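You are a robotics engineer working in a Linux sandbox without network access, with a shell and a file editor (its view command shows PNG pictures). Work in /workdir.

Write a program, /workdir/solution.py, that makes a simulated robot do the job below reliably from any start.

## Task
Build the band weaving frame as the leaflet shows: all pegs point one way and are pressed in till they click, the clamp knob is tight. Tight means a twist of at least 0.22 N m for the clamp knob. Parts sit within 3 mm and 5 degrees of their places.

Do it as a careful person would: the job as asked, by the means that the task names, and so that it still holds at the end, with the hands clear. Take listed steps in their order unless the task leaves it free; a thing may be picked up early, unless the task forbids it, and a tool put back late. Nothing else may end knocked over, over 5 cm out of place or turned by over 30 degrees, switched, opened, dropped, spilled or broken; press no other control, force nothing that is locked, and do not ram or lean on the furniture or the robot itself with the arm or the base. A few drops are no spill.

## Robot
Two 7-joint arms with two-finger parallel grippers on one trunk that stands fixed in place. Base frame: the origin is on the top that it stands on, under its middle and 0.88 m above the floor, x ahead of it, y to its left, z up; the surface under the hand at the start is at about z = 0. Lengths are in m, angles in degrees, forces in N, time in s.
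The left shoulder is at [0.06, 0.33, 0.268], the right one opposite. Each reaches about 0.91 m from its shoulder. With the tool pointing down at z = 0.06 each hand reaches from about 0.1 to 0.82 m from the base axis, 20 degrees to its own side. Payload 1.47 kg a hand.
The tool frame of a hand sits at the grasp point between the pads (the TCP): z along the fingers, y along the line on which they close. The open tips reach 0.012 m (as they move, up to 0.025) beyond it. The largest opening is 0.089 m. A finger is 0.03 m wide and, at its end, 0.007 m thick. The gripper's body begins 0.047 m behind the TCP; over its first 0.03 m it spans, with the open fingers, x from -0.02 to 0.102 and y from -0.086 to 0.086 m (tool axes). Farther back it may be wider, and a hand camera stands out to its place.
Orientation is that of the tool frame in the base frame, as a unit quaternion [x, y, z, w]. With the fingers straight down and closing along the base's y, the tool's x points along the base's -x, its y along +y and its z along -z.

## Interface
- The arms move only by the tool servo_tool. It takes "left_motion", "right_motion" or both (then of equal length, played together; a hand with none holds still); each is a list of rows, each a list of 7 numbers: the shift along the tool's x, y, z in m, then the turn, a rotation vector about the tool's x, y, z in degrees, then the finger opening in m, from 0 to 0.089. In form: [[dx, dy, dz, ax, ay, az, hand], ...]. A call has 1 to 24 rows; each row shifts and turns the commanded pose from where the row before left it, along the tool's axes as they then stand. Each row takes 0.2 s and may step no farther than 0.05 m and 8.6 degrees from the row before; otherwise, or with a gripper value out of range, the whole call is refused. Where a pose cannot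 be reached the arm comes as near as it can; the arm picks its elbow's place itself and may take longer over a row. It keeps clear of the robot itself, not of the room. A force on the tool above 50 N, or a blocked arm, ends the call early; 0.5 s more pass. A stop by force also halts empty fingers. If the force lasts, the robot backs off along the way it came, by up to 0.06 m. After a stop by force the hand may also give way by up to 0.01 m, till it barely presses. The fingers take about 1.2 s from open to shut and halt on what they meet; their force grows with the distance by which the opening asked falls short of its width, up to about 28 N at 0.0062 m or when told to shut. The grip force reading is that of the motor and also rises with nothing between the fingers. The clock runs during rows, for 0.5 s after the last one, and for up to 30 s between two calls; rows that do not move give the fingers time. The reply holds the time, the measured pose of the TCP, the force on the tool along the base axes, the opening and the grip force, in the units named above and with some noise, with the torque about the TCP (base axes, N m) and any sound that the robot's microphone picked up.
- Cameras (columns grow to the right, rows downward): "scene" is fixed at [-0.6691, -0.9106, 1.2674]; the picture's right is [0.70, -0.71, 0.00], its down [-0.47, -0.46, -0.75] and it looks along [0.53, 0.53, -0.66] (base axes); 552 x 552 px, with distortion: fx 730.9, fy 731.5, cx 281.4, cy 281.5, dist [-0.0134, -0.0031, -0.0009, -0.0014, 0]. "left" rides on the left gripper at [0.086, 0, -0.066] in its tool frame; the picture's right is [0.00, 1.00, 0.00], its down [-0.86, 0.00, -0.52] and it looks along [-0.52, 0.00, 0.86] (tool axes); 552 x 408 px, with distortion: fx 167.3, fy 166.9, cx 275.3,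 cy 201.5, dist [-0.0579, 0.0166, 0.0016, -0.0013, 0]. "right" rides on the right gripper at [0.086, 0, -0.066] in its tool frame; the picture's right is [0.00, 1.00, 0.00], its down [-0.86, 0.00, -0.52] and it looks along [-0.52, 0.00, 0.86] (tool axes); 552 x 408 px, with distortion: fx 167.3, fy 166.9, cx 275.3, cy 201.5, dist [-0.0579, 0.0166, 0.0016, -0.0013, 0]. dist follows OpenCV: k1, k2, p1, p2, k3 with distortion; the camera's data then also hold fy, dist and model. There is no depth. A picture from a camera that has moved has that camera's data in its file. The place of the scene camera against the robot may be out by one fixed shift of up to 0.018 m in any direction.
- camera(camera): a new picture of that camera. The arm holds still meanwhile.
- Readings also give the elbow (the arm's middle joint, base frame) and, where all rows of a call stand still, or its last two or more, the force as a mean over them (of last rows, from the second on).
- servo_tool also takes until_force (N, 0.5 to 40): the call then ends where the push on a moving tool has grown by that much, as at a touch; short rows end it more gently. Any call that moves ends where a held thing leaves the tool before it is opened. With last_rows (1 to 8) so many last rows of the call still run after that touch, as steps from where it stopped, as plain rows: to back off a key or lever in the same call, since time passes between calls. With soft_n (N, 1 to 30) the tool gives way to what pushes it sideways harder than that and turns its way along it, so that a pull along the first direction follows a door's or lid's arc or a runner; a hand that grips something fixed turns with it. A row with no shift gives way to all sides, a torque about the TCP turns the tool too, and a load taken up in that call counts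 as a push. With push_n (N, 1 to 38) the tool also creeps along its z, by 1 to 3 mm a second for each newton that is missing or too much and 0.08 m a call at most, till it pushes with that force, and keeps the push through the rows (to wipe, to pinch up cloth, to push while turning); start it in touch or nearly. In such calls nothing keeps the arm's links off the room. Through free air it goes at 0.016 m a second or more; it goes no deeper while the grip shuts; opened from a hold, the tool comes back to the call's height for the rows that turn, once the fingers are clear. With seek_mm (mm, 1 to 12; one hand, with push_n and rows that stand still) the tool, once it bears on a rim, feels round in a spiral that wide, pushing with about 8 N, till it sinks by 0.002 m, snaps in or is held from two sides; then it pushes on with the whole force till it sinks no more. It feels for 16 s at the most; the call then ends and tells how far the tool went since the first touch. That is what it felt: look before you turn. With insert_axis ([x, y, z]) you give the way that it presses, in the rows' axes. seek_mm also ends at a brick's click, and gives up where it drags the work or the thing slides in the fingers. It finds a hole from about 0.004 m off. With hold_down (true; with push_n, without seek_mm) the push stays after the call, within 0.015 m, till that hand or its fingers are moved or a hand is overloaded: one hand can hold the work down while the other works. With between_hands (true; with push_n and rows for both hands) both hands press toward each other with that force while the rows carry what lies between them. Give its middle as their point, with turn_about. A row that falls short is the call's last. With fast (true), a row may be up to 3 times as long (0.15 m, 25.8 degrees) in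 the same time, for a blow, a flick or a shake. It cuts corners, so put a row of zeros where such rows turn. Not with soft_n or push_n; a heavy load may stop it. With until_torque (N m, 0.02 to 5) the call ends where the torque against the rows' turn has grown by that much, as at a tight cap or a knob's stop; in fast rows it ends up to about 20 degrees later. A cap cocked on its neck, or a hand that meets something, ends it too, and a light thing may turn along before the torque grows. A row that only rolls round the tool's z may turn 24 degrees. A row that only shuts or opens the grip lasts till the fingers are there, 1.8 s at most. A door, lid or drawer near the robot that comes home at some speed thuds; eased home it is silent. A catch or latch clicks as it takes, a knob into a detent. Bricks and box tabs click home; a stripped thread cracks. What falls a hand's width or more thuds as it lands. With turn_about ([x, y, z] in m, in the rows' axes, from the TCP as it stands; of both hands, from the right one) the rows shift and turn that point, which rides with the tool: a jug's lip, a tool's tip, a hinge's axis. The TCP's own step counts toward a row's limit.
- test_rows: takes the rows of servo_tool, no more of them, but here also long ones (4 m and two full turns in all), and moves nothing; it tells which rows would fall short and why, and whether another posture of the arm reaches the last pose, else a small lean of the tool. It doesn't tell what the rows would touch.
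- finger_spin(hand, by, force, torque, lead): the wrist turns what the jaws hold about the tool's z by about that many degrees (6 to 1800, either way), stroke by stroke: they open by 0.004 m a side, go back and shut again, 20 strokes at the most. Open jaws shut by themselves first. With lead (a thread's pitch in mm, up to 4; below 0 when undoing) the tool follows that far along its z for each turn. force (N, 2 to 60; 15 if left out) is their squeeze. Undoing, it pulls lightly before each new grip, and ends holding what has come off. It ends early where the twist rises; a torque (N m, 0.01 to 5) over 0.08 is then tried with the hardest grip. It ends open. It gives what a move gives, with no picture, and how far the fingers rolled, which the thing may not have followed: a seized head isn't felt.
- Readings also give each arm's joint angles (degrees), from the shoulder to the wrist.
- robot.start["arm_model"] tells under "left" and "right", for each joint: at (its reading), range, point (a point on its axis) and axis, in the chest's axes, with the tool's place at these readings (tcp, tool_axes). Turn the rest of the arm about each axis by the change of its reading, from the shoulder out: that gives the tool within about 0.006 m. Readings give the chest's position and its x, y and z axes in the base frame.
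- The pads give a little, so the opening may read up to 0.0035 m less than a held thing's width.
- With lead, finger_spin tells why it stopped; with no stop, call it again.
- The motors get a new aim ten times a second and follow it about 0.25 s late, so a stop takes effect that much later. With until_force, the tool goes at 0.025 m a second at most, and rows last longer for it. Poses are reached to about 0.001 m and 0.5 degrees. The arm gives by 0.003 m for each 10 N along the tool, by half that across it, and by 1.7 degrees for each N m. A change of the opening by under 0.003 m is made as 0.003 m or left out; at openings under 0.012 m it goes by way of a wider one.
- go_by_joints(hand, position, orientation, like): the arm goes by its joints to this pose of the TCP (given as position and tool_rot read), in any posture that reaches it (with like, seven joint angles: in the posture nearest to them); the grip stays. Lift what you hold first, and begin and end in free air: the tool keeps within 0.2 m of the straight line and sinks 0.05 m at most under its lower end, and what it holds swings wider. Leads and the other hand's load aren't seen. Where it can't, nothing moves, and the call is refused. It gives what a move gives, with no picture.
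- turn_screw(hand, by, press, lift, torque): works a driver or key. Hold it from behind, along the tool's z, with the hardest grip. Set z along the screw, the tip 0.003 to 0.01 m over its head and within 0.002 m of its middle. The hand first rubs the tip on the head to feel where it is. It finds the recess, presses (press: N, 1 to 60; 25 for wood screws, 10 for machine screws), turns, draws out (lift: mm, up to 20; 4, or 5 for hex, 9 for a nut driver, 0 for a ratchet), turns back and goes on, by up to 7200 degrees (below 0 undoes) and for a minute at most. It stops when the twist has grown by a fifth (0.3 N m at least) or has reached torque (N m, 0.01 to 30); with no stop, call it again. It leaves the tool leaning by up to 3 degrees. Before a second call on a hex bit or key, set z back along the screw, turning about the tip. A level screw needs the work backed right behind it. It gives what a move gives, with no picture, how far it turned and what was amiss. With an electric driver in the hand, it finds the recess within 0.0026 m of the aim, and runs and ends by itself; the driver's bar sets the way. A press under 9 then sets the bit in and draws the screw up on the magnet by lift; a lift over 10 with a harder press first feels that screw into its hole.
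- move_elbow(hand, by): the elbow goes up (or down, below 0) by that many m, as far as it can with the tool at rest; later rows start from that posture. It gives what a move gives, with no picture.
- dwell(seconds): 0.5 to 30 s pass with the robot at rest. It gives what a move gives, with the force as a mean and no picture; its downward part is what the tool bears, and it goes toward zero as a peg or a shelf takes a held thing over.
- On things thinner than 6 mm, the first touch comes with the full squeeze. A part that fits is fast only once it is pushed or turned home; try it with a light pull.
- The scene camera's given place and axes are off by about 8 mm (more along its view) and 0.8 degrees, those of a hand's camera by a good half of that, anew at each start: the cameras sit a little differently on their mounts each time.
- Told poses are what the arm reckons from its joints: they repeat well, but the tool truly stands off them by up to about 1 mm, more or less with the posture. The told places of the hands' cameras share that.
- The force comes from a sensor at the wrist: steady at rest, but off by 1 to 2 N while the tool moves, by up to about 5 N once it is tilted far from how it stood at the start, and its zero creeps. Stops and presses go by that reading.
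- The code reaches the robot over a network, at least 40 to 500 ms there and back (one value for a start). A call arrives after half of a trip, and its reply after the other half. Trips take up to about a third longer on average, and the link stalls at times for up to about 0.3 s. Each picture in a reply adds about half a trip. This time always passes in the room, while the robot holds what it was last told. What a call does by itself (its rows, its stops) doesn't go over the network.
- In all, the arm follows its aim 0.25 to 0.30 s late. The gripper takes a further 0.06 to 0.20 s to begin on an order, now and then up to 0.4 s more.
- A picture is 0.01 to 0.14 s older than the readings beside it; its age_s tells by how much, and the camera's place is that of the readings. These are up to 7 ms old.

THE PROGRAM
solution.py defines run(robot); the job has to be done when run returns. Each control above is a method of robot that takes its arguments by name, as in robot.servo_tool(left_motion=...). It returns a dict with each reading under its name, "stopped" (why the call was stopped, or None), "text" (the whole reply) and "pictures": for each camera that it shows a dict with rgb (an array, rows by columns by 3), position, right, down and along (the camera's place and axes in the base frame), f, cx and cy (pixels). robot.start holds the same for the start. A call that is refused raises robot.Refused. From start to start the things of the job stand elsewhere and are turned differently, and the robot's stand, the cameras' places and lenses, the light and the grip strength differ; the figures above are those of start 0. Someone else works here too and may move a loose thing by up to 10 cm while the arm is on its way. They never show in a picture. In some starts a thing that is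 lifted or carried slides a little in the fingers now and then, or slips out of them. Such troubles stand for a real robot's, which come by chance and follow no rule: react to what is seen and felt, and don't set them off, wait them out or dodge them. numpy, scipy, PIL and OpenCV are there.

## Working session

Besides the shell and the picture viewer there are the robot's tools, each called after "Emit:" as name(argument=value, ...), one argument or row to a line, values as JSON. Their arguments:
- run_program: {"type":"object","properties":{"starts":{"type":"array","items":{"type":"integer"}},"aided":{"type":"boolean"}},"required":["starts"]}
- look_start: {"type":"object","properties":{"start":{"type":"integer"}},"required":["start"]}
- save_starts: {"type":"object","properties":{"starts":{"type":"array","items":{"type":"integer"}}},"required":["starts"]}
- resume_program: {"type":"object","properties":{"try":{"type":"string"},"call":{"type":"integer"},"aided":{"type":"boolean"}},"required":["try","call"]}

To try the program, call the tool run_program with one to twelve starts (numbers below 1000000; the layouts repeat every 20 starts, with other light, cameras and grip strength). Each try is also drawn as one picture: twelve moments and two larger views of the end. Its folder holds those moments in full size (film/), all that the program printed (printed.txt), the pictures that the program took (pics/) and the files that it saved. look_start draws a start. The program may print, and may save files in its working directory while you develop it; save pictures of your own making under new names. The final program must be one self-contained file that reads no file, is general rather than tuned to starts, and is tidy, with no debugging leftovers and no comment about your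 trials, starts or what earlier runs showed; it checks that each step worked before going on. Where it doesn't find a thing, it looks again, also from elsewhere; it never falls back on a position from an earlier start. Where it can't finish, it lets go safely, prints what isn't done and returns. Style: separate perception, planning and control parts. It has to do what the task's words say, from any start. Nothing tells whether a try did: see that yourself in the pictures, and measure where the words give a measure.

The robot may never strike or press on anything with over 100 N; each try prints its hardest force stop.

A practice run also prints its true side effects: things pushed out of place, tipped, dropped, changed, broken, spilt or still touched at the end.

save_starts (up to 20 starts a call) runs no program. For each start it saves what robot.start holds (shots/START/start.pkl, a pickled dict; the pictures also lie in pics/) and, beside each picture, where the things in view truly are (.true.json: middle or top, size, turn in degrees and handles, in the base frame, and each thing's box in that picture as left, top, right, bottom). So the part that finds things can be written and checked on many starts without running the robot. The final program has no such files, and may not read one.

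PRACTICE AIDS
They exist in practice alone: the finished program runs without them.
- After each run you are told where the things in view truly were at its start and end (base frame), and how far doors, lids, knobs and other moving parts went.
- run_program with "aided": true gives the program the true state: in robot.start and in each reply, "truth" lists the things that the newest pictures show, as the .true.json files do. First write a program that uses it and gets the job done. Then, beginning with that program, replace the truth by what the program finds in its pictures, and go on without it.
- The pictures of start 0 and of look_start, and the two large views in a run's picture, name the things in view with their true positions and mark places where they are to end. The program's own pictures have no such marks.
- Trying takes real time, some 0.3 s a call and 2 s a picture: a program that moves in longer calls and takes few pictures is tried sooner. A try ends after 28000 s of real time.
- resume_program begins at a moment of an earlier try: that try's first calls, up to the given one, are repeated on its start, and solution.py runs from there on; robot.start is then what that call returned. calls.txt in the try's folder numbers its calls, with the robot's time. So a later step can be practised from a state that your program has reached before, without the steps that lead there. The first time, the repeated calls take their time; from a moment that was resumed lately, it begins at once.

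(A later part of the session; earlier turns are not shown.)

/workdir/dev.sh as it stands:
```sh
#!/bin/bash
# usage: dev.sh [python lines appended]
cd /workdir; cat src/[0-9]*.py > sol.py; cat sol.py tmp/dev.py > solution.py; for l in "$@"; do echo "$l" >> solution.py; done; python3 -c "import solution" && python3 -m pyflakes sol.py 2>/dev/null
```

```bash
cd /workdir; cat src/60_control.py src/65_scout.py
```

```text
# ======================================================================================
# Control: moving the arms
# ======================================================================================

class Arm(Limb):
    """An arm with its newest readings and the opening last asked of its fingers."""

    def __init__(self, start, hand):
        super().__init__(Chain(start, hand), None, None, None)
        self.read(start)
        self.opening = self.width

    def read(self, reply):
        hand = self.hand
        self.joints = np.array(reply[f'{hand}_joint angles'], float)
        self.width = float(np.clip(reply[f'{hand}_width'], 0, WIDEST))
        self.pose = shift(reply[f'{hand}_position'])
        self.pose[:3, :3] = Rotation.from_quat(reply[f'{hand}_tool_rot']).as_matrix()
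        self.force = np.array(reply.get(f'{hand}_mean force', reply[f'{hand}_ft_force']), float)
        self.torque = np.array(reply[f'{hand}_wrist_torque'], float)

    def row(self, move=(0, 0, 0), twist=(0, 0, 0)):
        return [float(value) for value in (*move, *twist, self.opening)]

    def row_along(self, move):
        """A row that shifts the hand by a vector in the base's axes."""
        return self.row(self.pose[:3, :3].T @ move)

    def rows_to(self, goal, step, turn_step=6.0):
        count = int(max(gap_between(self.pose, goal) / step, angle_between(self.pose, goal) / turn_step)) + 1
        poses = [blend(self.pose, goal, k / count) for k in range(count + 1)]
        return [self.row(a[:3, :3].T @ (b[:3, 3] - a[:3, 3]), np.degrees(turn_between(a, b)))
                for a, b in zip(poses, poses[1:])]


class Control:
    """Moves the arms and keeps the room's picture of them up to date."""

    def __init__(self, robot):
        self.robot = robot
        self.arms = {hand: Arm(robot.start, hand) for hand in HANDS}
        self.room = Room(self.arms)
        self.rng = np.random.default_rng(0)
        self.stopped, self.heard, self.course = None, '', None

    def call(self, name, **arguments):
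        reply = getattr(self.robot, name)(**arguments)
        for arm in self.arms.values():
            arm.read(reply)
        self.stopped = reply['stopped']
        self.heard += ' '.join(text for text in reply['text'].split('\n') if text.startswith('heard'))
        for arm in self.arms.values():
            held = self.room.held_by(arm)
            if held is not None and (arm.width < 0.008 or f'({arm.hand} hand): the held thing left' in str(self.stopped)):
                self.room.lose(held)
                raise Trouble(f'the {held.shape.name} slipped out of the {arm.hand} hand')
        return reply

    def picture(self, arm):
        return self.robot.camera(camera=arm.hand)['pictures'][arm.hand]

    def servo(self, motions, **options):
        """Plays rows, given by arm; True if they all ran."""
        length = max(map(len, motions.values()))
        motions = {f'{arm.hand}_motion': rows + [arm.row()] * (length - len(rows))
                   for arm, rows in motions.items()}
        for first in range(0, length, 24):
            try:
                self.call('servo_tool', **{name: rows[first:first + 24] for name, rows in motions.items()}, **options)
            except self.robot.Refused as refusal:
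                raise Trouble(f'a move was refused: {refusal}') from None
            if self.stopped:
                return False
        return True

    def rest(self, arm):
        self.servo({arm: [arm.row()] * 3})

    def fingers(self, arm, opening):
        if abs(opening - arm.opening) > 0.002:
            arm.opening = opening
            self.rest(arm)

    def move(self, arm, goal, within=0.003, step=0.012):
        """Straight to a pose through free air."""
        for _ in range(4):
            if gap_between(arm.pose, goal) < within and angle_between(arm.pose, goal) < 0.25 + 300 * within:
                return
            share = 0.6 if gap_between(arm.pose, goal) < 0.0025 else 1.0
            if not self.servo({arm: arm.rows_to(blend(arm.pose, goal, share), step) + [arm.row()]}):
                raise Trouble(f'the {arm.hand} hand was stopped: {self.stopped}')
        if gap_between(arm.pose, goal) > within + 0.002:
            raise Trouble(f'the {arm.hand} hand does not get to its pose')

    def feel(self, arm, goal, force, step=0.003):
        """Straight toward a pose till it is there or the hand bears on something with about that force."""
        way = unit(place_of(goal) - place_of(arm.pose))
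        free, borne = arm.force, 0.0
        for _ in range(4):
            before = arm.pose
            if self.servo({arm: arm.rows_to(goal, step) + [arm.row()]}, until_force=float(force - borne)):
                return
            self.rest(arm)
            borne = max(0.0, (free - arm.force) @ way)
            if borne > 0.6 * force or gap_between(before, arm.pose) < 0.0008:
                return

    def withdraw(self, arm):
        """Gently out into free air, unless the hand is there."""
        goal = way_out(self.room, arm)
        if goal is not None:
            self.feel(arm, goal, 15, 0.005)

    def park(self, arm):
        if abs(arm.joints - REST).max() > 15:
            self.withdraw(arm)
            self.travel(arm, REST)

    def approach(self, course, alone=True):
        """To the hover pose of a course, with the fingers ready and the other arm out of the way."""
        arm, room, self.course = course.limb, self.room, course
        if alone:
            try:
                self.park(room.other(arm))
            except NoWay:
                self.park(arm)
                self.park(room.other(arm))
        self.withdraw(arm)
        empty = room.held_by(arm) is None
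        if empty and room.hand_gap(arm.pose[None], course.width)[0] > 0.008:
            self.fingers(arm, course.width)
        self.travel(arm, course.joints[0])
        if empty:
            self.fingers(arm, course.width)

    def approach_any(self, courses):
        """Beside the other arm as it stands, to the first of the courses that there is a way to."""
        for course in courses[:4]:
            try:
                self.approach(course, alone=False)
                return course
            except NoWay:
                continue
        return None

    def travel(self, arm, goal):
        """By the joints to a posture, round everything that is known."""
        barred = []
        for _ in range(8):
            for posture in plan_path(self.room, arm, goal, self.rng, barred):
                refused = self.swing(arm, posture)
                if refused is not None:
                    break
            else:
                return
            barred.append((arm.joints + refused) / 2)
        raise NoWay(f'the {arm.hand} arm is refused its way')

    def swing(self, arm, goal):
        """Along a straight line of the joints; gives the posture that was refused, if any."""
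        start = arm.joints
        arm.trail = [posture for posture in arm.trail if abs(posture - start).max() > 4][-20:] + [start]
        count = int(abs((goal - start) * (1, 1, 1, 1, 1, 1, 0.6)).max() / 35) + 1
        for posture in np.linspace(start, goal, count + 1)[1:]:
            pose = arm.chain.pose(posture)
            try:
                self.call('go_by_joints', hand=arm.hand, position=pose[:3, 3].tolist(), like=posture.tolist(),
                          orientation=Rotation.from_matrix(pose[:3, :3]).as_quat().tolist())
            except self.robot.Refused:
                return posture
            if self.stopped:
                raise Trouble(f'the {arm.hand} arm was stopped: {self.stopped}')
        return None


# ======================================================================================
# Control: looking about
# ======================================================================================

BENCH = (0.1, 0.45, -0.6, 0.65)
BEHIND_THE_BENCH = (0.35, 0.7, -0.45, 0.45)
STOCK = {BASE: 1, LEAFLET: 1, TRAY: 1, POSTS['tall post']: 1, POSTS['short post']: 1,
         BLOCK: 1, DARK_PEG: 1, WARP_PEG: 6, KNOB: 1, WASHER: 1}
LARGE = list(STOCK)[:5]


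def aims_about(heading, lean, distance):
    """An aim, and others like it for where an arm cannot take that one."""
    return [(heading + aside, lean * share, distance * farther) for farther in (1, 1.2)
            for aside in (0, 18, -18, 40, -40) for share in (1, 0.5)]


class Scout:
    """Takes the hand cameras where they are needed, and keeps track of where things are."""

    def __init__(self, control, planner):
        self.control, self.planner, self.room = control, planner, control.room
        self.mounts = {arm: Mount(np.eye(4)) for arm in control.arms.values()}
        self.calibrated = False

    def look(self, arm):
        picture = self.control.picture(arm)
        return View(picture, self.mounts[arm], arm, self.room.limbs)

    def look_at(self, target, aim_wanted, arms=None):
        """A list with one view of the target, or an empty one if no free hand can take it."""
        courses = [course for arm in arms or self.mounts if self.room.held_by(arm) is None
                   for course in self.planner.outlooks(arm, target, aims_about(*aim_wanted))]
        if not courses:
            return []
        course = min(courses, key=lambda way: way.cost + abs(way.joints[0] - way.limb.joints)[:4].max() / 300)
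        self.control.approach(course)
        return [self.look(course.limb)]

    def overview(self, heading=0):
        views = [view for y in (-0.36, -0.05) for view in self.look_at((0.27, y, 0), (heading, -11, 0.43))]
        views += self.look_at((0.48, 0.05, 0.1), (heading / 3, -40, 0.42))
        return views + [view for y in (0.18, 0.48) for view in self.look_at((0.27, y, 0), (heading, -11, 0.43))]

    def calibrate(self, views):
        """Looks at the base from all round and learns from it how the cameras truly sit."""
        base, = self.room.of_shape(BASE)
        self.room.clutter.carve(views, self.room.things)
        close = [view for arm in self.mounts for wanted in ((-75, -11, .21), (0, 20, .24), (0, -30, .2), (75, -11, .21))
                 for view in self.look_at(base.middle * (1, 1, 0.6), wanted, [arm])]
        for mount in self.mounts.values():
            mount.offset = np.eye(4)
        fit(close, [base], [play_of(base, (.01, .01, .001, .2, .2, 3)), *self.mount_plays()],
            (12, 9, 7, 5, 4, 3, 2, 1.5, 1.5))
        if min([0.0] * (len(close) < 5) + [evidence(base, [view], [base]).agreement for view in close]) < 0.5:
            raise Trouble('the pictures of the base do not agree')
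        return close

    def mount_plays(self):
        return [(mount, None, MOUNT_PLAY) for mount in self.mounts.values()]

    def survey(self):
        """Finds every loose thing anew: from high up, then from near, then all over the bench."""
        room = self.room
        views = self.overview()
        for heading in (60, -60):
            if self.take_stock([BASE], views):
                views += self.overview(heading)
        if not room.of_shape(BASE) and self.take_stock([BASE], views):
            raise Trouble('the base is not to be seen')
        seen = []
        if not self.calibrated:
            views += self.calibrate(views)
            seen = [room.of_shape(BASE)[0].middle]
        self.take_stock(LARGE, views)
        for thing in room.lost + room.standing():
            spot = thing.middle * (1, 1, 0)
            if thing.carrier is None and thing.shape is not LEAFLET and all(
                    np.linalg.norm((spot - other)[:2]) > 0.15 for other in seen):
                seen.append(spot)
                views += self.look_at(spot, (0, -11, 0.25)) + self.look_at(spot, (-60 * np.sign(spot[1]), 15, 0.2))
        missing = self.take_stock(STOCK, views)
        last = room.lost[-1].middle if room.lost else np.array([0.28, 0.2, 0])
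        for spot in sorted(grid((0.2, 0.37), np.arange(-0.45, 0.6, 0.2), [0]), key=lambda at: np.linalg.norm(at - last)):
            if set(missing) - {LEAFLET}:
                views += self.look_at(spot, (self.control.rng.uniform(-80, 80), -11, 0.23))
                missing = self.take_stock(missing, views, around=spot)
        if not self.calibrated:
            plays = [play_of(thing, (.003, .003, .0003, .1, .1, 2)) for thing in room.things if thing.shape is not LEAFLET]
            fit(views, room.things, plays + self.mount_plays(), (3, 2, 1.5))
            room.clutter.carve(views, room.things)
            self.calibrated = True
        for shape in set(missing) - {LEAFLET}:
            raise Trouble(f'a {shape.name} is not to be seen')

    def take_stock(self, shapes, views, around=None):
        """Finds the things of these shapes where they were, or elsewhere; gives the shapes that lack some."""
        room = self.room
        for shape in shapes:
            for thing in room.of_shape(shape) if around is None else []:
                if thing.carrier is None and not self.confirm(thing, best_views(views, thing, 3)):
                    room.lose(thing)
            while len(room.of_shape(shape)) < STOCK[shape]:
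                lost = [thing for thing in room.lost if thing.shape is shape]
                found = self.find(shape, views, [thing.middle for thing in lost] if around is None else [around],
                                  around is None)
                if found is None:
                    break
                if lost:
                    room.lost.remove(lost[0])
                    lost[0].put(found.pose)
                room.things.append(lost[0] if lost else found)
        return [shape for shape in shapes if len(room.of_shape(shape)) < STOCK[shape]]

    def find(self, shape, views, spots, anywhere):
        """A thing of that shape: in a seat made for it, about the spots, or anywhere on the bench."""
        things = [thing for thing in self.room.standing() if not any(map(thing.rides_on, self.room.lost))]
        poses = [pose for pose in likely_poses(shape, things) if not overlaps(Thing(shape, pose), things)]
        found = best_fitting(shape, poses, views, things)
        windows = [(x - .14, x + .14, y - .14, y + .14) for x, y, _ in spots]
        windows += [BEHIND_THE_BENCH if shape is LEAFLET else BENCH] * anywhere
        for window in windows:
            found = found or search(shape, views, things, window, 3 if self.calibrated or shape is not BASE else 1)
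        return found

    def confirm(self, thing, views):
        """Refits a loose thing; False, with the thing left as it was, unless the views bear it out."""
        things, was = self.room.standing(), thing.offset
        if not self.calibrated and thing.shape is BASE:
            views = views[:1]
        if views and settle(thing, views, things).agreement > sure_of(thing.shape):
            seen = identify(thing, views, things)
            if seen.shape is thing.shape:
                thing.put(seen.pose)
                return True
        thing.offset = was
        return False

    def refit(self, anchor, views, plays=()):
        """Refits the frame or the tray that an anchor belongs to, together with the other plays."""
        things = self.room.things
        root = next(thing for thing in things if anchor.rides_on(thing) and thing.carrier is None)
        root.put(flat(*root.pose[:2, 3], 0, yaw_of(root.pose)))
        plays = [play_of(root, (.004, .004, .001, .15, .15, 2)), *plays]
        for name, seat in POST_SEAT.items():
            for post in self.room.of_shape(POSTS[name]):
                if post.carrier is root and all(post is not play[0] for play in plays):
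                    post.offset = seat
                    plays.append(play_of(post, IN_ITS_MORTISE))
        fit(views, things, plays, (8, 6, 4, 3, 2, 1.5))
        seen = evidence(root, views, things)
        if seen.sought > 20 and seen.agreement < 0.5:
            raise Trouble(f'the {root.shape.name} is not where it was')

    def watch(self, course):
        """Takes the other hand's camera to the side of a course; gives that arm, if it gets there."""
        way = self.control.approach_any(self.planner.side_views(course))
        return way and way.limb

    def sight(self, course, watcher):
        """Places a held part, and what it goes to, by the holding hand's camera and the watcher's."""
        thing, views, things = course.thing, [self.look(course.limb)], self.room.things
        was, plays = thing.offset, [play_of(thing, IN_THE_FINGERS)]
        if watcher is not None:
            views.append(self.look(watcher))
            views[1].mount = Mount(views[1].mount.offset)
            plays.append((views[1].mount, None, BETWEEN_THE_ARMS))
        if course.seat.anchor is None:
            fit(views, things, plays)
        else:
            self.refit(course.seat.anchor, views, plays)
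        best, seen = thing.offset, evidence(thing, views, things)
        if seen.found < 0.85 * seen.sought:
            most = seen.weight + 4
            for across, along, tilt in product((-0.008, 0, 0.008), (0, 0.008), range(-30, 31, 10)):
                thing.offset = shift(across, 0, along) @ turn('y', tilt) @ was
                fit(views, things, plays[:1])
                seen = evidence(thing, views, things)
                if seen.agreement > SURE and seen.weight > most:
                    best, most = thing.offset, seen.weight
        thing.offset = best

    def in_place(self, thing, arms=()):
        """Whether a part is seen to sit on the frame as it is meant to; looks from more sides while in doubt."""
        seat, things = thing.offset, self.room.things
        views = [self.look(arm) for arm in arms]
        side = heading_of(-thing.carrier.pose[:3, 1])
        for heading in (None, side, side + 100, side - 100):
            if heading is not None:
                views += self.look_at(thing.middle, (heading, 20, 0.2))
            if views:
                self.refit(thing.carrier, views, [play_of(thing, ON_ITS_SEAT)])
                off, seen = thing.offset, evidence(thing, views, things)
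                thing.offset = seat
                if seen.agreement > SURE and gap_between(off, seat) < 0.0025 and angle_between(off, seat) < 4:
                    return True
        return False
```

```bash
cd /workdir; cat src/55_handling.py
```

```text
@dataclass(eq=False)
class Grip:
    """The tool's pose in a part's frame, the width held and the opening to come with."""
    pose: np.ndarray
    width: float
    opening: float
    cost: float = 0.0


def pinch(point, heading, lean, width, below, ahead=0.0):
    """The tool's pose with the finger tips' lowest corner so far below a point, and their
    middle so far from it toward the heading."""
    tip = apply(shift(point) @ turn('z', heading), (ahead, 0, 0.015 * abs(np.sin(np.radians(lean))) - below))
    return shift(tip) @ aim(heading, lean) @ shift(0, 0, -finger_reach(width))


def post_grips(shape):
    length = shape.high[2]
    for rest, (width, half) in zip(shape.rests, ((.036, .01), (.02, .018)) * 2):
        holds = [(length - 0.04, -90, lean, 0) for lean in (-45, -55, -62)]
        holds += [(0.65 * length, heading, lean, 0.1) for heading, lean in ((-90, -25), (-90, -36), (90, 20), (90, 29))]
        holds += [(length / 2, heading, lean, 0.3) for heading in (-90, 90) for lean in (0, -25, 25)]
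        for station, heading, lean, cost in holds:
            pose = inverse(rest) @ pinch((0, station, 0), heading, lean, width, half - 0.002)
            yield Grip(pose, width, width + 0.016, cost)


def peg_grips():
    for lean in (0, 6):
        yield Grip(pinch((0, -0.051, 0), -90, lean, .016, .013), .016, .032, 0.5)
    for heading, lean in product((-90, 90), (0, -12, 12, -25, 25, -35, 35)):
        yield Grip(pinch((0, -0.005, 0), heading, lean, .016, .014), .016, .032, 0.2 + abs(lean) / 200)
    for station, heading, lean in ((-.03, -90, 0), (-.03, -90, 6), (0, 90, 0), (0, -90, -20), (0, 90, 20)):
        yield Grip(pinch((0, station, 0), heading, lean, .016, .0068), .016, .032, 0.5)


def disc_grips(height, width, depths):
    for (below, cost), lean in product(depths, (0, 15, 25, 33, -25)):
        if below > 0.02 * abs(np.sin(np.radians(lean))):
            pose = pinch((0, 0, height), 0, lean, width, below, -0.014 * np.sin(np.radians(lean)))
            yield Grip(pose, width, width + 0.016, cost + abs(lean) / 150)


GRIPS = {
    BASE: [Grip(pinch((0, RAIL_Y, RAIL_TOP), heading, lean, .038, .022), .038, .064, abs(lean) / 100)
           for heading in (0, 180) for lean in (0, -15, 15)],
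    BLOCK: [Grip(pinch((0, 0, BLOCK_HEIGHT), heading, lean, .036, below), .036, .05, abs(lean) / 100 + cost)
            for below, cost in ((.02, 0), (.013, 0.4)) for heading in (-90, 90) for lean in (0, -15, 15, -28, 28)],
    WASHER: list(disc_grips(.0015, .0255, ((.0092, 0), (.0009, 0.5)))),
    KNOB: list(disc_grips(.0135, .034, ((.0115, 0),))),
    **dict.fromkeys(PEGS, list(peg_grips())),
    **{shape: list(post_grips(shape)) for shape in POSTS.values()}}


def same_turns(shape):
    """The turns that leave a part as it is, each with a cost for using it."""
    if shape in (WASHER, KNOB):
        return [(turn('z', yaw), 0) for yaw in range(0, 360, 30)]
    if shape in PEGS:
        return [(turn('y', roll), abs(roll) / 60) for roll in (0, -12, 12, -24, 24)]
    return [(np.eye(4), 0)]


@dataclass(eq=False)
class Seat:
    """Where a part is to go: a pose on an anchor, or in the room.

    The part comes from the way given, in the anchor's axes. It meets the seat's rim at the
    entry's distance, and the hand slides it in till it is short of the seat by so much.
    """
    offset: np.ndarray
    anchor: Thing = None
    entry: float = 0.015
    short: float = 0.0
    way: tuple = (0, 0, 1)
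    cost: float = 0.0

    @property
    def pose(self):
        return self.offset if self.anchor is None else self.anchor.pose @ self.offset

    @property
    def outward(self):
        return np.array(self.way, float) if self.anchor is None else self.anchor.pose[:3, :3] @ self.way

    @property
    def across(self):
        return np.linalg.svd(self.outward[None])[2][1:]

    @property
    def needs_backing(self):
        return self.way[2] == 0

    @property
    def back(self):
        """The post's face behind a peg's seat, as a pose whose y points away from it."""
        return self.anchor.pose @ shift(0, POST_FACE, self.offset[2, 3])


def outlook(target, heading, lean, distance):
    """The pose of a hand whose camera looks at a target from that distance."""
    return shift(target) @ aim(heading, lean) @ shift(-CAMERA_PLACE - distance * CAMERA_SIGHT)


class Planner:
    """Chooses arms, grips and places, with the arm that does not work at its rest."""

    def __init__(self, room):
        self.room = room
        self.rests = {limb: replace_posture(limb, REST, WIDEST).balls() for limb in room.limbs.values()}
        self.backing_costs = {}

    def reachable(self, limb, courses, touched=(), without=()):
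        return workable(self.room, limb, courses, touched, without, self.rests[self.room.other(limb)])

    def picks(self, limb, thing, grips):
        """Ways to take a thing where it lies."""
        courses = []
        for grip, (twin, cost) in product(grips, same_turns(thing.shape)):
            tool = thing.pose @ twin @ grip.pose
            if tool[2, 2] < -0.42 and abs(tool[2, 1]) < 0.43 and self.room.hand_gap(
                    tool[None], grip.width, touched=[thing])[0] >= 0:
                poses = [shift(0, 0, rise) @ tool for rise in (0.08, 0.03, 0.015, 0)]
                courses.append(Course(poses, grip.opening, grip.cost + cost, None, thing, grip, twin))
        return self.reachable(limb, courses, touched=[thing])

    def placings(self, limb, thing, grips, seat):
        """Ways to bring a thing to a seat."""
        courses = []
        for grip, (twin, cost) in product(grips, same_turns(thing.shape)):
            tool = seat.pose @ twin @ grip.pose
            if tool[2, 2] < -0.3:
                lead = seat.entry + 0.018
                poses = [shift(seat.outward * out) @ tool for out in (lead, (lead + seat.short) / 2, seat.short)]
                load = load_balls(thing.shape, grip.pose) - (0, 0, 0, 0.002)
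                courses.append(Course(poses, grip.opening, seat.cost + cost, load, thing, grip, twin, seat))
        return self.reachable(limb, courses, [seat.anchor], [thing])

    def pushes(self, limb, face, touched, partner):
        """Ways to set shut finger tips on an upright face, given as a pose whose y points away from it."""
        courses, tips = [], finger_balls(0.0)
        for heading, lean, roll in product(range(0, 181, 30), (30, 45, 60, 75), range(0, 360, 90)):
            hand = aim(heading, lean) @ turn('z', roll)
            centres = apply(hand, tips[:, :3])
            depth = centres[:, 1] - tips[:, 3]
            if tips[depth < depth.min() + 0.004, 2].min() < finger_reach(0.0) - 0.022:
                continue
            touch = centres[depth < depth.min() + 0.0015].mean(0)
            tool = face @ shift(-touch[0], -depth.min(), -touch[2]) @ hand
            poses = [shift(face[:3, 1] * out) @ tool for out in (0.035, 0.003)]
            courses.append(Course(poses, 0.0, abs(heading - 90) / 120 + (75 - lean) / 120))
        return workable(self.room, limb, courses, touched, partner=partner)

    def backings(self, course):
        """Ways for the other hand to bear the post against a course that presses a peg in."""
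        return self.pushes(self.room.other(course.limb), course.seat.back, [course.seat.anchor], course.swept())

    def backing_cost(self, course):
        """What a course costs more for the other hand's part in it."""
        if course.seat.needs_backing and course not in self.backing_costs:
            self.backing_costs[course] = min([np.inf] + [max(0, way.cost - 1.3) for way in self.backings(course)])
        return self.backing_costs.get(course, 0.0)

    def ends(self, thing, seat):
        return {limb: self.placings(limb, thing, GRIPS[thing.shape], seat) for limb in self.room.limbs.values()}

    def best_pick(self, things, ends):
        """The pick that leads most cheaply to one of the placings, and that cost."""
        pairs = [(pick.cost + placing.cost, pick, placing) for thing in things for limb, placings in ends.items()
                 for pick in self.picks(limb, thing, dict.fromkeys(placing.grip for placing in placings))
                 for placing in placings if placing.grip is pick.grip]
        best, least = None, np.inf
        for cost, pick, placing in sorted(pairs, key=lambda pair: pair[0]):
            if cost < least and cost + self.backing_cost(placing) < least:
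                best, least = pick, cost + self.backing_cost(placing)
        return best, least

    def moving_cost(self, thing, seat):
        return self.best_pick([thing], self.ends(thing, seat))[1]

    def free_places(self, thing):
        """Where a thing can be laid down: in an empty cradle, or on the bare table."""
        shape, room = thing.shape, self.room
        others = [other for other in room.standing() if not other.rides_on(thing)]
        places = [Seat(shift(cradle), tray, 0.012) for tray in room.of_shape(TRAY) for cradle in CRADLES
                  if shape in PEGS and not overlaps(Thing(shape, tray.pose @ shift(cradle)), others)]
        spots = grid(np.arange(0.18, 0.41, 0.03), np.arange(-0.5, 0.5, 0.03),
                     [0] if shape in (WASHER, KNOB) else range(0, 360, 30))
        poses = np.array([shape.lying(shape.rests[0], *spot) for spot in spots])
        gaps = room.gap(spread(poses, shape.balls), shape.balls[:, 3], others, floor=False)
        costs = 0.5 + 30 * (0.04 - gaps) + 2 * np.hypot(spots[:, 0] - 0.32, (spots[:, 1] - thing.middle[1]) / 2)
        return places + [Seat(poses[k], cost=costs[k]) for k in np.argsort(costs) if gaps[k] > 0.016][:400]

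    def stopovers(self, thing, ends):
        """Free places for a thing from which a pick leads to one of the placings."""
        for place in self.free_places(thing) if any(ends.values()) else []:
            with thing.supposed_at(place.pose):
                onward = self.best_pick([thing], ends)[1]
            if onward < np.inf:
                yield replace(place, cost=place.cost + onward)

    def places_for(self, thing, planned, seat):
        """Where to take a held thing, in the order of liking."""
        yield from dict.fromkeys((planned, seat))
        if thing.shape is BASE:
            yield from self.work_places(thing)
        else:
            yield from islice(self.stopovers(thing, self.ends(thing, seat)), 30)
        yield from self.free_places(thing)[:60]

    def first_pick(self, things, seat):
        """The pick to begin with and where to take the thing: to the seat if that goes well,
        else to a stopover."""
        ends = self.ends(things[0], seat)
        best, least = self.best_pick(things, ends)
        place = seat
        if least > 3.0 + seat.cost and things[0].shape is not BASE:
            for thing in things:
                for stopover in islice(self.stopovers(thing, ends), 10 if best else 60):
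                    pick, cost = self.best_pick([thing], self.ends(thing, stopover))
                    if cost < least:
                        best, least, place = pick, cost, stopover
                    if least < 4.0 and place is not seat:
                        return best, place
        if best is None:
            raise Trouble(f'no hand can bring the {things[0].shape.name} to its place')
        return best, place

    def onward(self, thing, grip, places):
        """The way to the first of the places that a thing can reach in this grip."""
        for place in places:
            for course in self.placings(thing.carrier, thing, [grip], place):
                if self.backing_cost(course) < np.inf:
                    return course
        raise Trouble(f'there is no place for the {thing.shape.name} in this grip')

    def strokes(self, knob):
        """A course down onto the knob and round with it, as far as there is room."""
        grip = GRIPS[KNOB][0]
        for sweep in (240, 180, 120, 60):
            courses = []
            for yaw in range(0, 360, 15):
                tool = knob.pose @ turn('z', yaw) @ grip.pose
                poses = [shift(0, 0, 0.05) @ tool] + [tool @ turn('z', roll) for roll in range(0, sweep + 1, 15)]
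                gap = self.room.hand_gap(np.array(poses), grip.opening, touched=self.room.things).min()
                courses.append(Course(poses, grip.opening, 100 * max(0, 0.012 - gap), None, knob, grip))
            found = [course for limb in self.room.limbs.values() for course in self.reachable(limb, courses, [knob])]
            if found and (min(course.cost for course in found) < 1.2 or sweep == 60):
                return min(found, key=lambda course: course.cost), sweep
        raise Trouble('no hand has room to turn the knob')

    def outlooks(self, limb, target, aims):
        """Ways to look at a target, from (heading, lean, distance) in the order of liking."""
        found = self.reachable(limb, [Course([outlook(target, *way)], WIDEST, 0.1 * k) for k, way in enumerate(aims)])
        return [replace(course, cost=course.cost + 8 * gap_between(*course.poses)) for course in found]

    def side_views(self, course):
        """Ways for the other hand to look along the closing line of a course's fingers at its seat."""
        seat, shape, worker = course.seat, course.thing.shape, course.swept()
        lead = shift(seat.outward * (seat.entry + 0.012)) @ seat.pose
        tip, tail = apply(lead, [(0, PEG_END, 0), (0, -PEG_END, 0)] if shape in PEGS else [(0, 0, 0), shape.middle])
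        marks, closing = np.array([tip, tail, tip - seat.outward * 0.011]), course.poses[-1][:3, 1]
        hands, courses = [aim(*way) for way in product(range(0, 360, 30), (0, 25, 50))], []
        for side, rise, distance in product(range(0, 360, 18), (20, 35, 50, 65), (0.16, 0.22, 0.29)):
            toward = (turn('z', heading_of(closing) + side) @ turn('y', -rise))[:3, 0]
            eye = tip + distance * toward
            enter, leave = ball_passage(marks[:, None] - worker[:, :3], (eye - marks)[:, None], worker[:, 3])
            hidden = (np.maximum(enter, 0) < np.minimum(leave, 1)).any(1)
            for thing in self.room.standing():
                if thing.rides_on(seat.anchor.carrier or seat.anchor):
                    back = inverse(thing.pose)
                    hidden |= thing.shape.hides(apply(back, marks), apply(back, eye), 0.0)
            cost = hidden @ (2, 0.5, 0.5) + 3 * (1 - abs(toward @ closing)) + 6 * distance
            for hand in hands:
                x, y, z = -toward @ hand[:3, :3]
                if -0.6 * z < x < 0.12 * z and abs(y) < 0.55:
                    courses.append(Course([shift(eye) @ hand @ shift(-CAMERA_PLACE)], WIDEST, cost + abs(y) / 2))
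        courses.sort(key=lambda way: way.cost)
        found = []
        for first in range(0, len(courses), 200):
            if not found or found[0].cost > courses[first].cost + 0.3:
                found += workable(self.room, self.room.other(course.limb), courses[first:first + 200],
                                  partner=worker + (0, 0, 0, 0.01))
                found = sorted((way for way in found if gap_between(*way.poses) < 0.01), key=lambda way: way.cost)
        return found

    def work_places(self, base):
        """Free places for the base at which both arms work well: the pegs' heads toward the far
        side, the posts toward the robot."""
        others = [other for other in self.room.standing() if not other.rides_on(base)]
        spots = grid(np.arange(0.27, 0.335, 0.01), np.arange(-0.2, 0.15, 0.01), np.arange(85, 116, 5))
        poses = np.array([flat(x, y, 0, yaw) for x, y, yaw in spots])
        sole = np.vstack([grid(spaced(-.16, .16, .008), (-.065, .065), (.004, .022, .04)),
                          grid((-.16, .16), spaced(-.065, .065, .008), (.004, .022, .04)),
                          grid(spaced(-.14, .14, .02), spaced(-.05, .05, .02), [.012])])
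        gaps = self.room.gap(spread(poses, sole), 0.0, others, floor=False)
        costs = (np.abs(spots - (0.31, 0.08, 100)) / (0.05, 0.12, 25)).sum(1) + 120 * np.maximum(0, 0.022 - gaps)
        return [Seat(poses[k], cost=costs[k]) for k in np.argsort(costs) if gaps[k] > 0.008][:60:3]

    def work_place(self, base):
        """The best of these for bringing the base there and the posts into it; None if that is where it stands."""
        short, tall = (self.room.of_shape(shape)[0] for shape in POSTS.values())
        seats = [Seat(seat, base, MORTISE_DEPTH) for seat in POST_SEAT.values()]
        best, least = None, np.inf
        for place in self.work_places(base):
            if place.cost + 1.2 > least:
                break
            there = gap_between(place.pose, base.pose) < 0.012 and angle_between(place.pose, base.pose) < 5
            cost = place.cost - 0.3 if there else self.moving_cost(base, place)
            with base.supposed_at(base.pose if there else place.pose):
                cost += min(3.5, self.moving_cost(short, seats[0]))
                with short.supposed_at(seats[0].pose):
                    cost += min(3.5, self.moving_cost(tall, seats[1]))
            if cost < least:
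                best, least = None if there else place, cost
        return best
```

```bash
cd /workdir; cat src/50_planning.py; cat tmp/dev.py; ./dev.sh "TRIES=2"
```

```text
# ======================================================================================
# Planning
# ======================================================================================

TRAVEL_GAP = 0.014
REST = np.array([-62.0, -30, 0, 118, 0, 92, 0])
JOINT_WEIGHT = np.array([1, 1, 0.7, 0.8, 0.5, 0.5, 0.3])


@dataclass(eq=False)
class Limb:
    """What the planner knows of an arm; what it holds rides on it. Its trail lists the postures
    that it has lately come through."""
    chain: Chain
    joints: np.ndarray
    width: float
    pose: np.ndarray
    trail: list = field(default_factory=list)

    @property
    def hand(self):
        return self.chain.hand

    def balls(self):
        centres, tool = self.chain.body(self.joints)
        hand = np.vstack([HOUSING_BALLS, finger_balls(self.width)])
        return np.vstack([np.c_[centres[0], self.chain.radii],
                          np.c_[apply(tool[0], hand[:, :3]), hand[:, 3]]])


class Room:
    """All that stands in the way: things, the clutter about them, and the robot.

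    Postures at which an arm has had trouble are shunned from then on.
    """

    def __init__(self, limbs):
        self.limbs = limbs
        self.things, self.lost = [], []
        self.shunned = {limb: np.empty((0, 7)) for limb in limbs.values()}
        self.clutter = Clutter(limbs)

    def of_shape(self, shape):
        return [thing for thing in self.things if thing.shape is shape]

    def lose(self, thing):
        """Takes a thing off the list, and keeps in mind where it was last."""
        thing.put(thing.pose)
        self.things.remove(thing)
        self.lost.append(thing)

    def shun(self, course):
        if course is not None:
            self.shunned[course.limb] = np.vstack([self.shunned[course.limb], course.joints[-1]])

    def other(self, limb):
        return next(other for other in self.limbs.values() if other is not limb)

    def standing(self):
        return [thing for thing in self.things if not isinstance(thing.carrier, Limb)]

    def held_by(self, limb):
        return next((thing for thing in self.things if thing.carrier is limb), None)

    def load_of(self, limb):
        held = self.held_by(limb)
        return None if held is None else load_balls(held.shape, inverse(held.offset))

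    def gap(self, centres, radii, things, floor=True):
        """The least gap from each set of balls to the table, the clutter and the things."""
        gaps = np.minimum(centres[..., 2] if floor else 1.0, self.clutter.gap(centres)) - radii
        radii = np.broadcast_to(radii, gaps.shape)
        for thing in things:
            local = apply(inverse(thing.pose), centres)
            near = box_distance(local, thing.shape.low, thing.shape.high) - radii < 0.04
            if near.any():
                gaps[near] = np.minimum(gaps[near], thing.shape.distance(local[near]) - radii[near])
        return np.minimum(gaps.min(-1), 0.04)

    def hand_gap(self, tools, width, load=None, touched=(), without=()):
        """The gap around a hand at these poses; its fingers may meet the touched things."""
        things = [thing for thing in self.standing() if thing not in without]
        others = [thing for thing in things if thing not in touched]
        sets = [(HOUSING_BALLS + (0, 0, 0, 0.002), things), (finger_balls(width), others)]
        if load is not None:
            sets.append((load, others))
        return np.min([self.gap(spread(tools, balls), balls[:, 3], among) for balls, among in sets], 0)

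    def arm_gap(self, limb, joints, width, load=None, without=(), partner=None):
        """The gap around an arm's links, and from its hand and load to the robot; partner gives
        the other arm's balls, if it is not to stay as it is."""
        centres, tools = limb.chain.body(joints)
        links, radii = limb.chain.links, limb.chain.radii
        things = [thing for thing in self.standing() if thing not in without]
        gaps = self.gap(centres[:, links > 2], radii[links > 2] + 0.004, things)
        hand = np.vstack([HOUSING_BALLS[::3], HOUSING_BALLS[48:], finger_balls(width)[::2]]
                         + ([] if load is None else [load]))
        hand_centres = spread(tools, hand)
        fixed = np.vstack([STAND_BALLS, self.other(limb).balls() if partner is None else partner])
        moving = np.concatenate([centres[:, links > 1], hand_centres], 1)
        pairs = [(moving, np.r_[radii[links > 1], hand[:, 3]], fixed[None, :, :3], fixed[:, 3] + 0.004),
                 (centres[:, links > 4], radii[links > 4] - 0.012, centres[:, links < 3], radii[links < 3]),
                 (hand_centres, hand[:, 3], centres[:, links < 6], radii[links < 6])]
        for a, a_radii, b, b_radii in pairs:
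            square = (a * a).sum(-1)[:, :, None] + (b * b).sum(-1)[:, None] - 2 * a @ b.transpose(0, 2, 1)
            apart = np.sqrt(np.maximum(square, 0)) - a_radii[:, None] - b_radii
            gaps = np.minimum(gaps, apart.min((1, 2)))
        return gaps


def spread(tools, balls):
    return np.einsum('nij,kj->nki', tools[:, :3, :3], balls[:, :3]) + tools[:, None, :3, 3]


def load_balls(shape, grip):
    """A held part's balls in the tool's frame; grip is the tool's pose in the part's."""
    return np.c_[apply(inverse(grip), shape.balls[:, :3]), shape.balls[:, 3]]


@dataclass(eq=False)
class Course:
    """A hand's straight way from a hover pose in free air to its work, the last pose."""
    poses: list
    width: float
    cost: float = 0.0
    load: np.ndarray = None
    thing: Thing = None
    grip: object = None
    twin: np.ndarray = None
    seat: object = None
    limb: Limb = None
    joints: np.ndarray = None

    def tool_at(self, out):
        """The tool's pose that has the held thing so far out of its seat, as both are known now."""
        return shift(self.seat.outward * out) @ self.seat.pose @ self.twin @ inverse(self.thing.offset)

    @property
    def out(self):
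        return (place_of(self.limb.pose) - place_of(self.tool_at(0))) @ self.seat.outward

    def swept(self):
        """The arm's balls at its work and just before."""
        return np.vstack([replace_posture(self.limb, joints, self.width).balls() for joints in self.joints[[1, -1]]])


def replace_posture(limb, joints, width):
    return Limb(limb.chain, np.array(joints, float), width, limb.chain.pose(joints))


def posture_cost(chain, joints):
    """Higher near the joints' ends, with the elbow aside and with the wrist bent back."""
    slack = np.minimum(joints - chain.low, chain.high - joints) - JOINT_MARGIN
    cramped = np.maximum(0, 1 - slack / (25, 25, 25, 8, 25, 15, 20)) ** 2
    return (0.6 * cramped.sum(-1) + 0.3 * (joints[..., 2] / 60) ** 2 + 0.1 * (joints[..., 4] / 90) ** 2
            + 0.7 * np.clip((20 - joints[..., 5]) / 20, 0, 1))


def workable(room, limb, courses, touched=(), without=(), partner=None):
    """Those of the courses that the arm can follow clear of everything, cheapest first."""
    chain, kept = limb.chain, []
    for course in courses:
        poses = np.array(course.poses)
        span = np.linalg.norm(poses[:, :3, 3] - 0.247 * poses[:, :3, 2] - chain.shoulder, axis=1)
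        if span.max() > 0.73 or span.min() < 0.12:
            continue
        if room.hand_gap(poses, course.width, course.load, touched, without).min() < 0:
            continue
        hovers = np.array([shift(0, 0, rise) @ poses[0] for rise in np.arange(0, 0.17, 0.02)])
        gaps = room.hand_gap(hovers, course.width, course.load, (), without)
        first = int(np.argmax(gaps >= TRAVEL_GAP))
        if gaps[first] >= TRAVEL_GAP and gaps[:first + 1].min() > 0:
            kept.append(replace(course, poses=[hovers[first], *course.poses]))
    if not kept:
        return []
    seeds = np.array([chain.seeds(course.poses[-1]) for course in kept])
    owner = np.repeat(np.arange(len(kept)), seeds.shape[1])
    poses = np.array([course.poses for course in kept])
    joints, reached = chain.solve(poses[owner, -1], seeds.reshape(-1, 7))
    _, distinct = np.unique(np.c_[owner, np.round(joints / 20)][reached], axis=0, return_index=True)
    owner, track = owner[reached][distinct], joints[reached][distinct][:, None]
    for k in range(poses.shape[1] - 2, -1, -1):
        if len(owner):
            joints, reached = chain.solve(poses[owner, k], track[:, 0], settle=False)
            reached &= abs(joints - track[:, 0]).max(1) < 45
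            owner, track = owner[reached], np.concatenate([joints[:, None], track], 1)[reached]
    found = []
    for index in np.unique(owner):
        course, tracks = kept[index], track[owner == index]
        gaps = room.arm_gap(limb, tracks.reshape(-1, 7), course.width, course.load, without, partner)
        gaps = gaps.reshape(len(tracks), -1)
        costs = posture_cost(chain, tracks).max(1) + 1.2 * np.maximum(0, 1 - gaps.min(1) / 0.03) ** 1.5
        costs += 0.8 * (abs(tracks[:, -1:] - room.shunned[limb]).max(2) < 12).sum(1)
        costs[(gaps.min(1) < 0.003) | (gaps[:, 0] < 0.008)] = np.inf
        if np.isfinite(costs.min()):
            found.append(replace(course, limb=limb, joints=tracks[costs.argmin()],
                                 cost=course.cost + costs.min()))
    return sorted(found, key=lambda course: course.cost)


def plan_path(room, limb, goal, rng, barred=()):
    """Postures that lead from the arm's own to the goal, by a roadmap checked as it is used."""
    chain, width, load = limb.chain, limb.width, room.load_of(limb)

    def gaps(joints):
        tools = chain.frames(joints)[:, 7] @ chain.tool
        within = np.min([0.6 - tools[:, 2, 3], 0.15 - tools[:, 2, 2]], 0)
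        return np.min([within, room.hand_gap(tools, width, load), room.arm_gap(limb, joints, width, load)], 0)

    ends = np.array([limb.joints, goal])
    end_gaps = gaps(ends)

    def clear(joints, margin):
        away = abs(joints[:, None] - ends).max(2)
        return gaps(joints) >= np.minimum(margin, (end_gaps - 0.004 + 0.0005 * away).min(1))

    def passable(a, b, margin):
        steps = np.linspace(a, b, int(np.linalg.norm((b - a) * JOINT_WEIGHT) / 1.5) + 3)
        return (not any(abs(steps - posture).max(1).min() < 5 for posture in barred)
                and clear(steps[::5], margin).all() and clear(steps, margin).all())

    if passable(*ends, 0.022):
        return [ends[1]]
    rises = (0.05, 0.1, 0.16, 0.24)
    raised, reached = chain.solve(np.array([shift(0, 0, rise) @ chain.pose(end) for end in ends for rise in rises]),
                                  np.repeat(ends, len(rises), 0), settle=False)
    known = np.vstack([raised[reached], REST, *limb.trail])
    for margin, (scatter, count) in product((0.022, 0.015), ((0, 0), (12, 50), (25, 100), (18, 200), (35, 200))):
        nodes = ends[0] + rng.uniform(size=(count, 1)) * (ends[1] - ends[0])
        nodes += rng.normal(size=(count, 7)) * scatter + (0, -scatter / 2, 0, -scatter / 2, 0, scatter / 2, 0)
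        nodes = np.vstack([known, np.clip(nodes, chain.low + 10, chain.high - 10)])
        nodes = np.vstack([ends, nodes[clear(nodes, margin)]])
        lengths = np.linalg.norm((nodes[:, None] - nodes) * JOINT_WEIGHT, axis=2) + 10
        lengths[0, 1] = lengths[1, 0] = 0
        proven = set()
        for _ in range(150):
            _, before = dijkstra(lengths, indices=1, return_predecessors=True)
            if before[0] < 0:
                break
            way = [0]
            while way[-1] != 1:
                way.append(before[way[-1]])
            for a, b in zip(way, way[1:]):
                if (a, b) not in proven and not passable(nodes[a], nodes[b], margin):
                    lengths[a, b] = lengths[b, a] = 0
                    break
                proven.add((a, b))
            else:
                return list(nodes[way[1:]])
    raise NoWay(f'the {limb.hand} arm finds no clear way')


def way_out(room, limb):
    """The end of the straight move that best takes a hand from its work into free air."""
    load, back = room.load_of(limb), -limb.pose[:3, 2]
    if room.hand_gap(limb.pose[None], limb.width, load)[0] >= TRAVEL_GAP - 0.002:
        return None
    ways = [UP, back, UP + back, back * (1, 1, 0), *ring(UP * 0.6, UP, 1.0, 8)[:, :3]]
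    lengths = np.arange(0, 0.17, 0.008)
    best, least = None, np.inf
    for rank, way in enumerate(unit(np.array(ways))):
        poses = np.array([shift(way * length) @ limb.pose for length in lengths])
        joints, reached = limb.chain.solve(poses, np.tile(limb.joints, (len(poses), 1)), settle=False)
        hand = room.hand_gap(poses, limb.width, load)
        gaps = np.array([hand, room.arm_gap(limb, joints, limb.width, load)])
        closer = np.maximum(0, np.minimum(gaps[:, :1], 0.005) - gaps).max(0)
        costs = (lengths + 0.004 * rank + 40 * np.maximum.accumulate(closer)
                 + 15 * np.maximum(0, TRAVEL_GAP + 0.004 - hand) + np.cumsum(~reached))
        if costs[1:].min() < least:
            best, least = poses[1 + costs[1:].argmin()], costs[1:].min()
    return best


# ---------------- development wrapper ----------------
import pickle as _pk, time as _tm, traceback as _tb, os as _os
np.set_printoptions(precision=1, suppress=True, linewidth=200)
RESUME = None
_S = dict(n=0, t=0.0, truth=[], depth=0, pic=0)
_SH = {s.name: s for s in STOCK}
_NAMES = {'base': 'weaving frame base', 'short post': 'short frame post', 'tall post': 'tall frame post', 'warp peg': 'warp peg', 'dark peg': 'dark heddle peg',
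          'tension block': 'tension block', 'washer': 'brass washer', 'clamp knob': 'clamp knob', 'tray': 'weaving frame board'}
def _log(*a):
    with open('log.txt', 'a') as f: print(f"{_S['n']:4d} {_S['t']:6.0f} " + '  ' * _S['depth'] + ' '.join(map(str, a)), file=f)
def _err(th):
    c = [t for t in _S['truth'] if t['name'] == _NAMES.get(th.shape.name) and 'centre' in t]
    if not c: return f'{th.shape.name}@{(th.middle*1e3).round().astype(int)}'
    t = min(c, key=lambda t: np.linalg.norm(t['centre'] - th.middle))
    return f"{th.shape.name} err{(th.middle - t['centre']) * 1e3} yaw {yaw_of(th.pose):.1f}/{t.get('yaw')} tilt {t.get('tilt')}"
class _Rec:
    """Counts, logs and records every call."""
    def __init__(self, robot):
        self.robot, self.start, self.Refused = robot, robot.start, robot.Refused
        self.save('start', {}, robot.start)
    def save(self, name, kw, r):
        if not RECORD: return
        if isinstance(r, dict):
            r = dict(r); r['pictures'] = {k: dict(p, rgb=cv2.imencode('.png', np.ascontiguousarray(p['rgb']))[1]) for k, p in (r.get('pictures') or {}).items()}
        with open('rec.pkl', 'ab') as f: _pk.dump((_S['n'], name, kw, r), f)
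    def __getattr__(self, n):
        def f(**kk):
            _S['n'] += 1
            try: r = getattr(self.robot, n)(**kk)
            except self.Refused as e: _log('REFUSED', n, str(e)[:260]); self.save(n, kk, str(e)); raise
            self.save(n, kk, r); _S['t'] = r.get('time_s', _S['t'])
            if r.get('truth'): _moved(r['truth']); _S['truth'] = r['truth']
            if r.get('stopped') and 'as much as was asked' not in r['stopped']: _log('STOP', n, r['stopped'][:150])
            h = [l for l in r.get('text', '').split('\n') if l.startswith('heard')]
            if h: _log(h)
            return r
        return f
RECORD = True
def _moved(truth):
    job = _S.get('job'); known = _S.setdefault('known', {})
    held = [t for t in job.room.things if isinstance(t.carrier, Limb)] if job else []
    for name in {t['name'] for t in truth if 'centre' in t and 'yaw' in t}:
        now = [t for t in truth if t['name'] == name and 'yaw' in t]; old = known.setdefault(name, [])
        for t in now:
            c = np.array(t['centre'])
            if any(_NAMES.get(h.shape.name) == name and (name != 'warp peg' or np.linalg.norm(h.middle - c) < .03 or c[2] > .26) for h in held):
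                old[:] = [o for o in old if np.linalg.norm(o[0] - c) > .025 and name == 'warp peg'] + [(c, t['yaw'], t.get('tilt'))]; continue
            k = min(range(len(old)), key=lambda k: np.linalg.norm(old[k][0] - c), default=None)
            if k is None or (name == 'warp peg' or name not in _NAMES.values()) and np.linalg.norm(old[k][0] - c) > .03: old.append((c, t['yaw'], t.get('tilt'))); continue
            if np.linalg.norm(old[k][0] - c) > .0021 or abs(wrap(old[k][1] - t['yaw'])) > 1.5 and name not in ('clamp knob', 'brass washer'):
                _log('MOVED', name, ((c - old[k][0]) * 1e3).round(), 'to', (c * 1e3).round(), 'yaw', old[k][1], t['yaw'], 'tilt', t.get('tilt')); old[k] = (c, t['yaw'], t.get('tilt'))
def _wrap(cls, name, before=None, after=None):
    f = getattr(cls, name)
    def g(self, *a, **k):
        if before: _log(name, before(self, *a, **k))
        _S['depth'] += bool(before); t0 = _tm.process_time()
        try: r = f(self, *a, **k)
        finally: _S['depth'] -= bool(before)
        if after:
            try: _log(name, '->', after(self, r, *a, **k), f'[{_tm.process_time() - t0:.1f}s]')
            except Exception as e: _log('DEVERR', name, repr(e))
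        return r
    setattr(cls, name, g)
def _d(c): return f'{c.limb.hand} c{c.cost:.2f} at{(c.poses[-1][:3,3]*1e3).round().astype(int)} z{c.poses[-1][:3,2].round(2).tolist()} q{c.joints[-1].round().astype(int)}'
def _gi(c): return GRIPS[c.thing.shape].index(c.grip) if c.grip in GRIPS[c.thing.shape] else -1
_look = Scout.look
def _l(self, arm):
    pic = self.control.picture(arm)
    v = View(pic, self.mounts[arm], arm, self.room.limbs); v.rgb = pic['rgb']; v.n = _S['n']; _S['view'] = v; _S['views'] = _S.get('views', [])[-3:] + [v]
    return v
Scout.look = _l
def _draw(tag, room, v=None):
    v = v or _S['view']; things = room.things; sc = 1.5
    im = cv2.resize(v.rgb[:, :, ::-1].copy(), None, fx=sc, fy=sc, interpolation=cv2.INTER_CUBIC)
    for th in things:
        loc, px, n, ok = v.find_edges(th, things, 1.5); uv = v.project(apply(th.pose, loc))
        for u, o in zip(uv, ok): cv2.circle(im, tuple(np.round(((u + .5) * sc - .5) * 8).astype(int)), 8, (255, 0, 0) if o else (0, 0, 255), -1, cv2.LINE_AA, 3)
    cv2.imwrite(f'o{v.n:04d}_{tag}.jpg', im)
def _ev(th, room):
    e = evidence(th, [_S['view']], room.things); return f'ev{e.found}/{e.sought},{e.colour:.2f}'
_wrap(Scout, 'survey', lambda s: '', lambda s, r: '\n' + '\n'.join(' ' * 16 + _err(t) for t in s.room.things))
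_wrap(Scout, 'take_stock', None, lambda s, r, *a, **k: f'missing {[x.name for x in r]} views {len(a[1])}')
def _sight(s, r, c, w):
    vs = _S['views'][-2 if w else -1:]
    for v in vs: _draw('sight', s.room, v)
    _log('   views', [(f'{e.found}/{e.sought}') for e in (evidence(c.thing, [v], s.room.things) for v in vs)], 'side mount', (inverse(s.mounts[w].offset) @ vs[-1].mount.offset)[:3, 3] * 1e3 if w else ''); d = c.thing.offset @ c.grip.pose
    return f'{_err(c.thing)} {_ev(c.thing, s.room)} slid{(c.thing.middle - apply(c.limb.pose @ inverse(c.grip.pose), c.thing.shape.middle)) * 1e3} {np.degrees(turn_between(np.eye(4), d))}' + (f' | {_err(c.seat.anchor)} {_ev(c.seat.anchor, s.room)}' if c.seat.anchor else '')
_wrap(Scout, 'sight', None, _sight)
def _conf(s, r, th, views):
    if len(views) == 1 and s.calibrated and _S['job'].surveyed: _draw('pick', s.room); _log('confirm', r, _err(th), _ev(th, s.room))
_cf = Scout.confirm
def _confirm(self, *a):
    r = _cf(self, *a); _conf(self, r, *a); return r
Scout.confirm = _confirm
def _inp(s, r, th, arm=()): _draw('check', s.room); return f'{r} {_err(th)} {_ev(th, s.room)}'
_wrap(Scout, 'in_place', None, _inp)
_wrap(Planner, 'first_pick', None, lambda s, r, t, seat: f'g{_gi(r[0])} {_d(r[0])} ' + ('' if r[1] is seat else f'via {r[1].pose[:2,3]*1e3}'))
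_wrap(Planner, 'side_views', None, lambda s, r, *a: f'{len(r)} {_d(r[0]) if r else None}')
_wrap(Planner, 'onward', None, lambda s, r, *a: _d(r))
_wrap(Planner, 'strokes', None, lambda s, r, *a: f'{r[1]} {_d(r[0])}')
_wrap(Fitter, 'set_against', lambda s, cs: f'{len(cs)} {_d(cs[0]) if cs else None}')
_wrap(Fitter, 'slide_in', lambda s, c, *a: '', lambda s, r, c, *a: f'out {c.out*1e3:.1f} F{c.limb.force}')
_wrap(Control, 'feel', None, lambda s, r, arm, goal, *a: f'{arm.hand} left{(goal[:3,3]-arm.pose[:3,3])*1e3} F{arm.force}')
_wrap(Clamp, 'close', None, lambda s, r, f, t: f'{f} {r} click {s.clicked} span {s.span*1e3:.1f} F{s.forces} astray{s.astray(s.presser)*1e3}')
_wrap(Clamp, 'step', None, lambda s, r, a: f'span {s.span*1e3:.1f} F{s.forces} astray{s.astray(s.presser)*1e3}{s.astray(s.holder)*1e3} tilt {angle_between(s.presser.pose, s.lines[s.presser]):.1f} lat{s.presser.force-s.free[s.presser]}')
_sv = Control.servo
def _servo(self, m, **o):
    r = _sv(self, m, **o)
    if 'until_torque' in o:
        a = next(iter(m)); _log('turn', r, f'{a.pose[:3,3]*1e3} F{a.force} M{a.torque.round(2).tolist()} q{a.joints.round().astype(int)}')
    return r
Control.servo = _servo
VERBOSE = False
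def _dump(job):
    room = job.room; al = room.things + room.lost
    ref = lambda c: None if c is None else c.hand if isinstance(c, Limb) else al.index(c)
    _pk.dump(dict(n=_S['n'], start={k: v for k, v in job.start.items() if k in ('arm_model', 'chest axes', 'chest position')}, things=[(t.shape.name, t.offset, ref(t.carrier)) for t in al], nlost=len(room.lost),
                  mounts={a.hand: m.offset for a, m in job.scout.mounts.items()}, heights=room.clutter.heights, near=room.clutter.near, step=job.steps[0][0],
                  opening={h: a.opening for h, a in job.control.arms.items()}, surveyed=job.surveyed, calibrated=job.scout.calibrated), open(f"s{_S['n']:04d}.pkl", 'wb'))
_att = Job.attempt
def _attempt(self, name, step):
    def st():
        _log('=== STEP', name); _dump(self)
        try: step()
        except Trouble as e: _log('TROUBLE', e); raise
    return _att(self, name, st)
Job.attempt = _attempt
def run(robot):
    t0 = _tm.time()
    if RESUME:
        d = _pk.load(open(RESUME, 'rb')); robot.start.update(d['start']); _S['n'] = d['n']
    job = Job(_Rec(robot)); job.start = robot.start; _S['job'] = job
    if RESUME:
        al = [Thing(_SH[n], o) for n, o, c in d['things']]
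        for t, (n, o, c) in zip(al, d['things']): t.carrier = None if c is None else job.control.arms[c] if isinstance(c, str) else al[c]
        k = len(al) - d['nlost']; job.room.things, job.room.lost = al[:k], al[k:]
        for a, m in job.scout.mounts.items(): m.offset = d['mounts'][a.hand]; a.opening = d['opening'][a.hand]
        job.room.clutter.heights, job.room.clutter.near = d['heights'], d['near']
        job.steps = job.steps[[n for n, _ in job.steps].index(d['step']) if 'step' in d else 5 - d['steps']:]; job.surveyed = d['surveyed']; job.scout.calibrated = d['calibrated']
    if STOP_AFTER: job.steps = job.steps[:STOP_AFTER]
    try: job.run()
    except Exception: _log(_tb.format_exc()); print(_tb.format_exc()[-300:])
    print(f"calls {_S['n']} real {_tm.time() - t0:.0f}s cpu {_tm.process_time():.0f}s")
STOP_AFTER = 0
```

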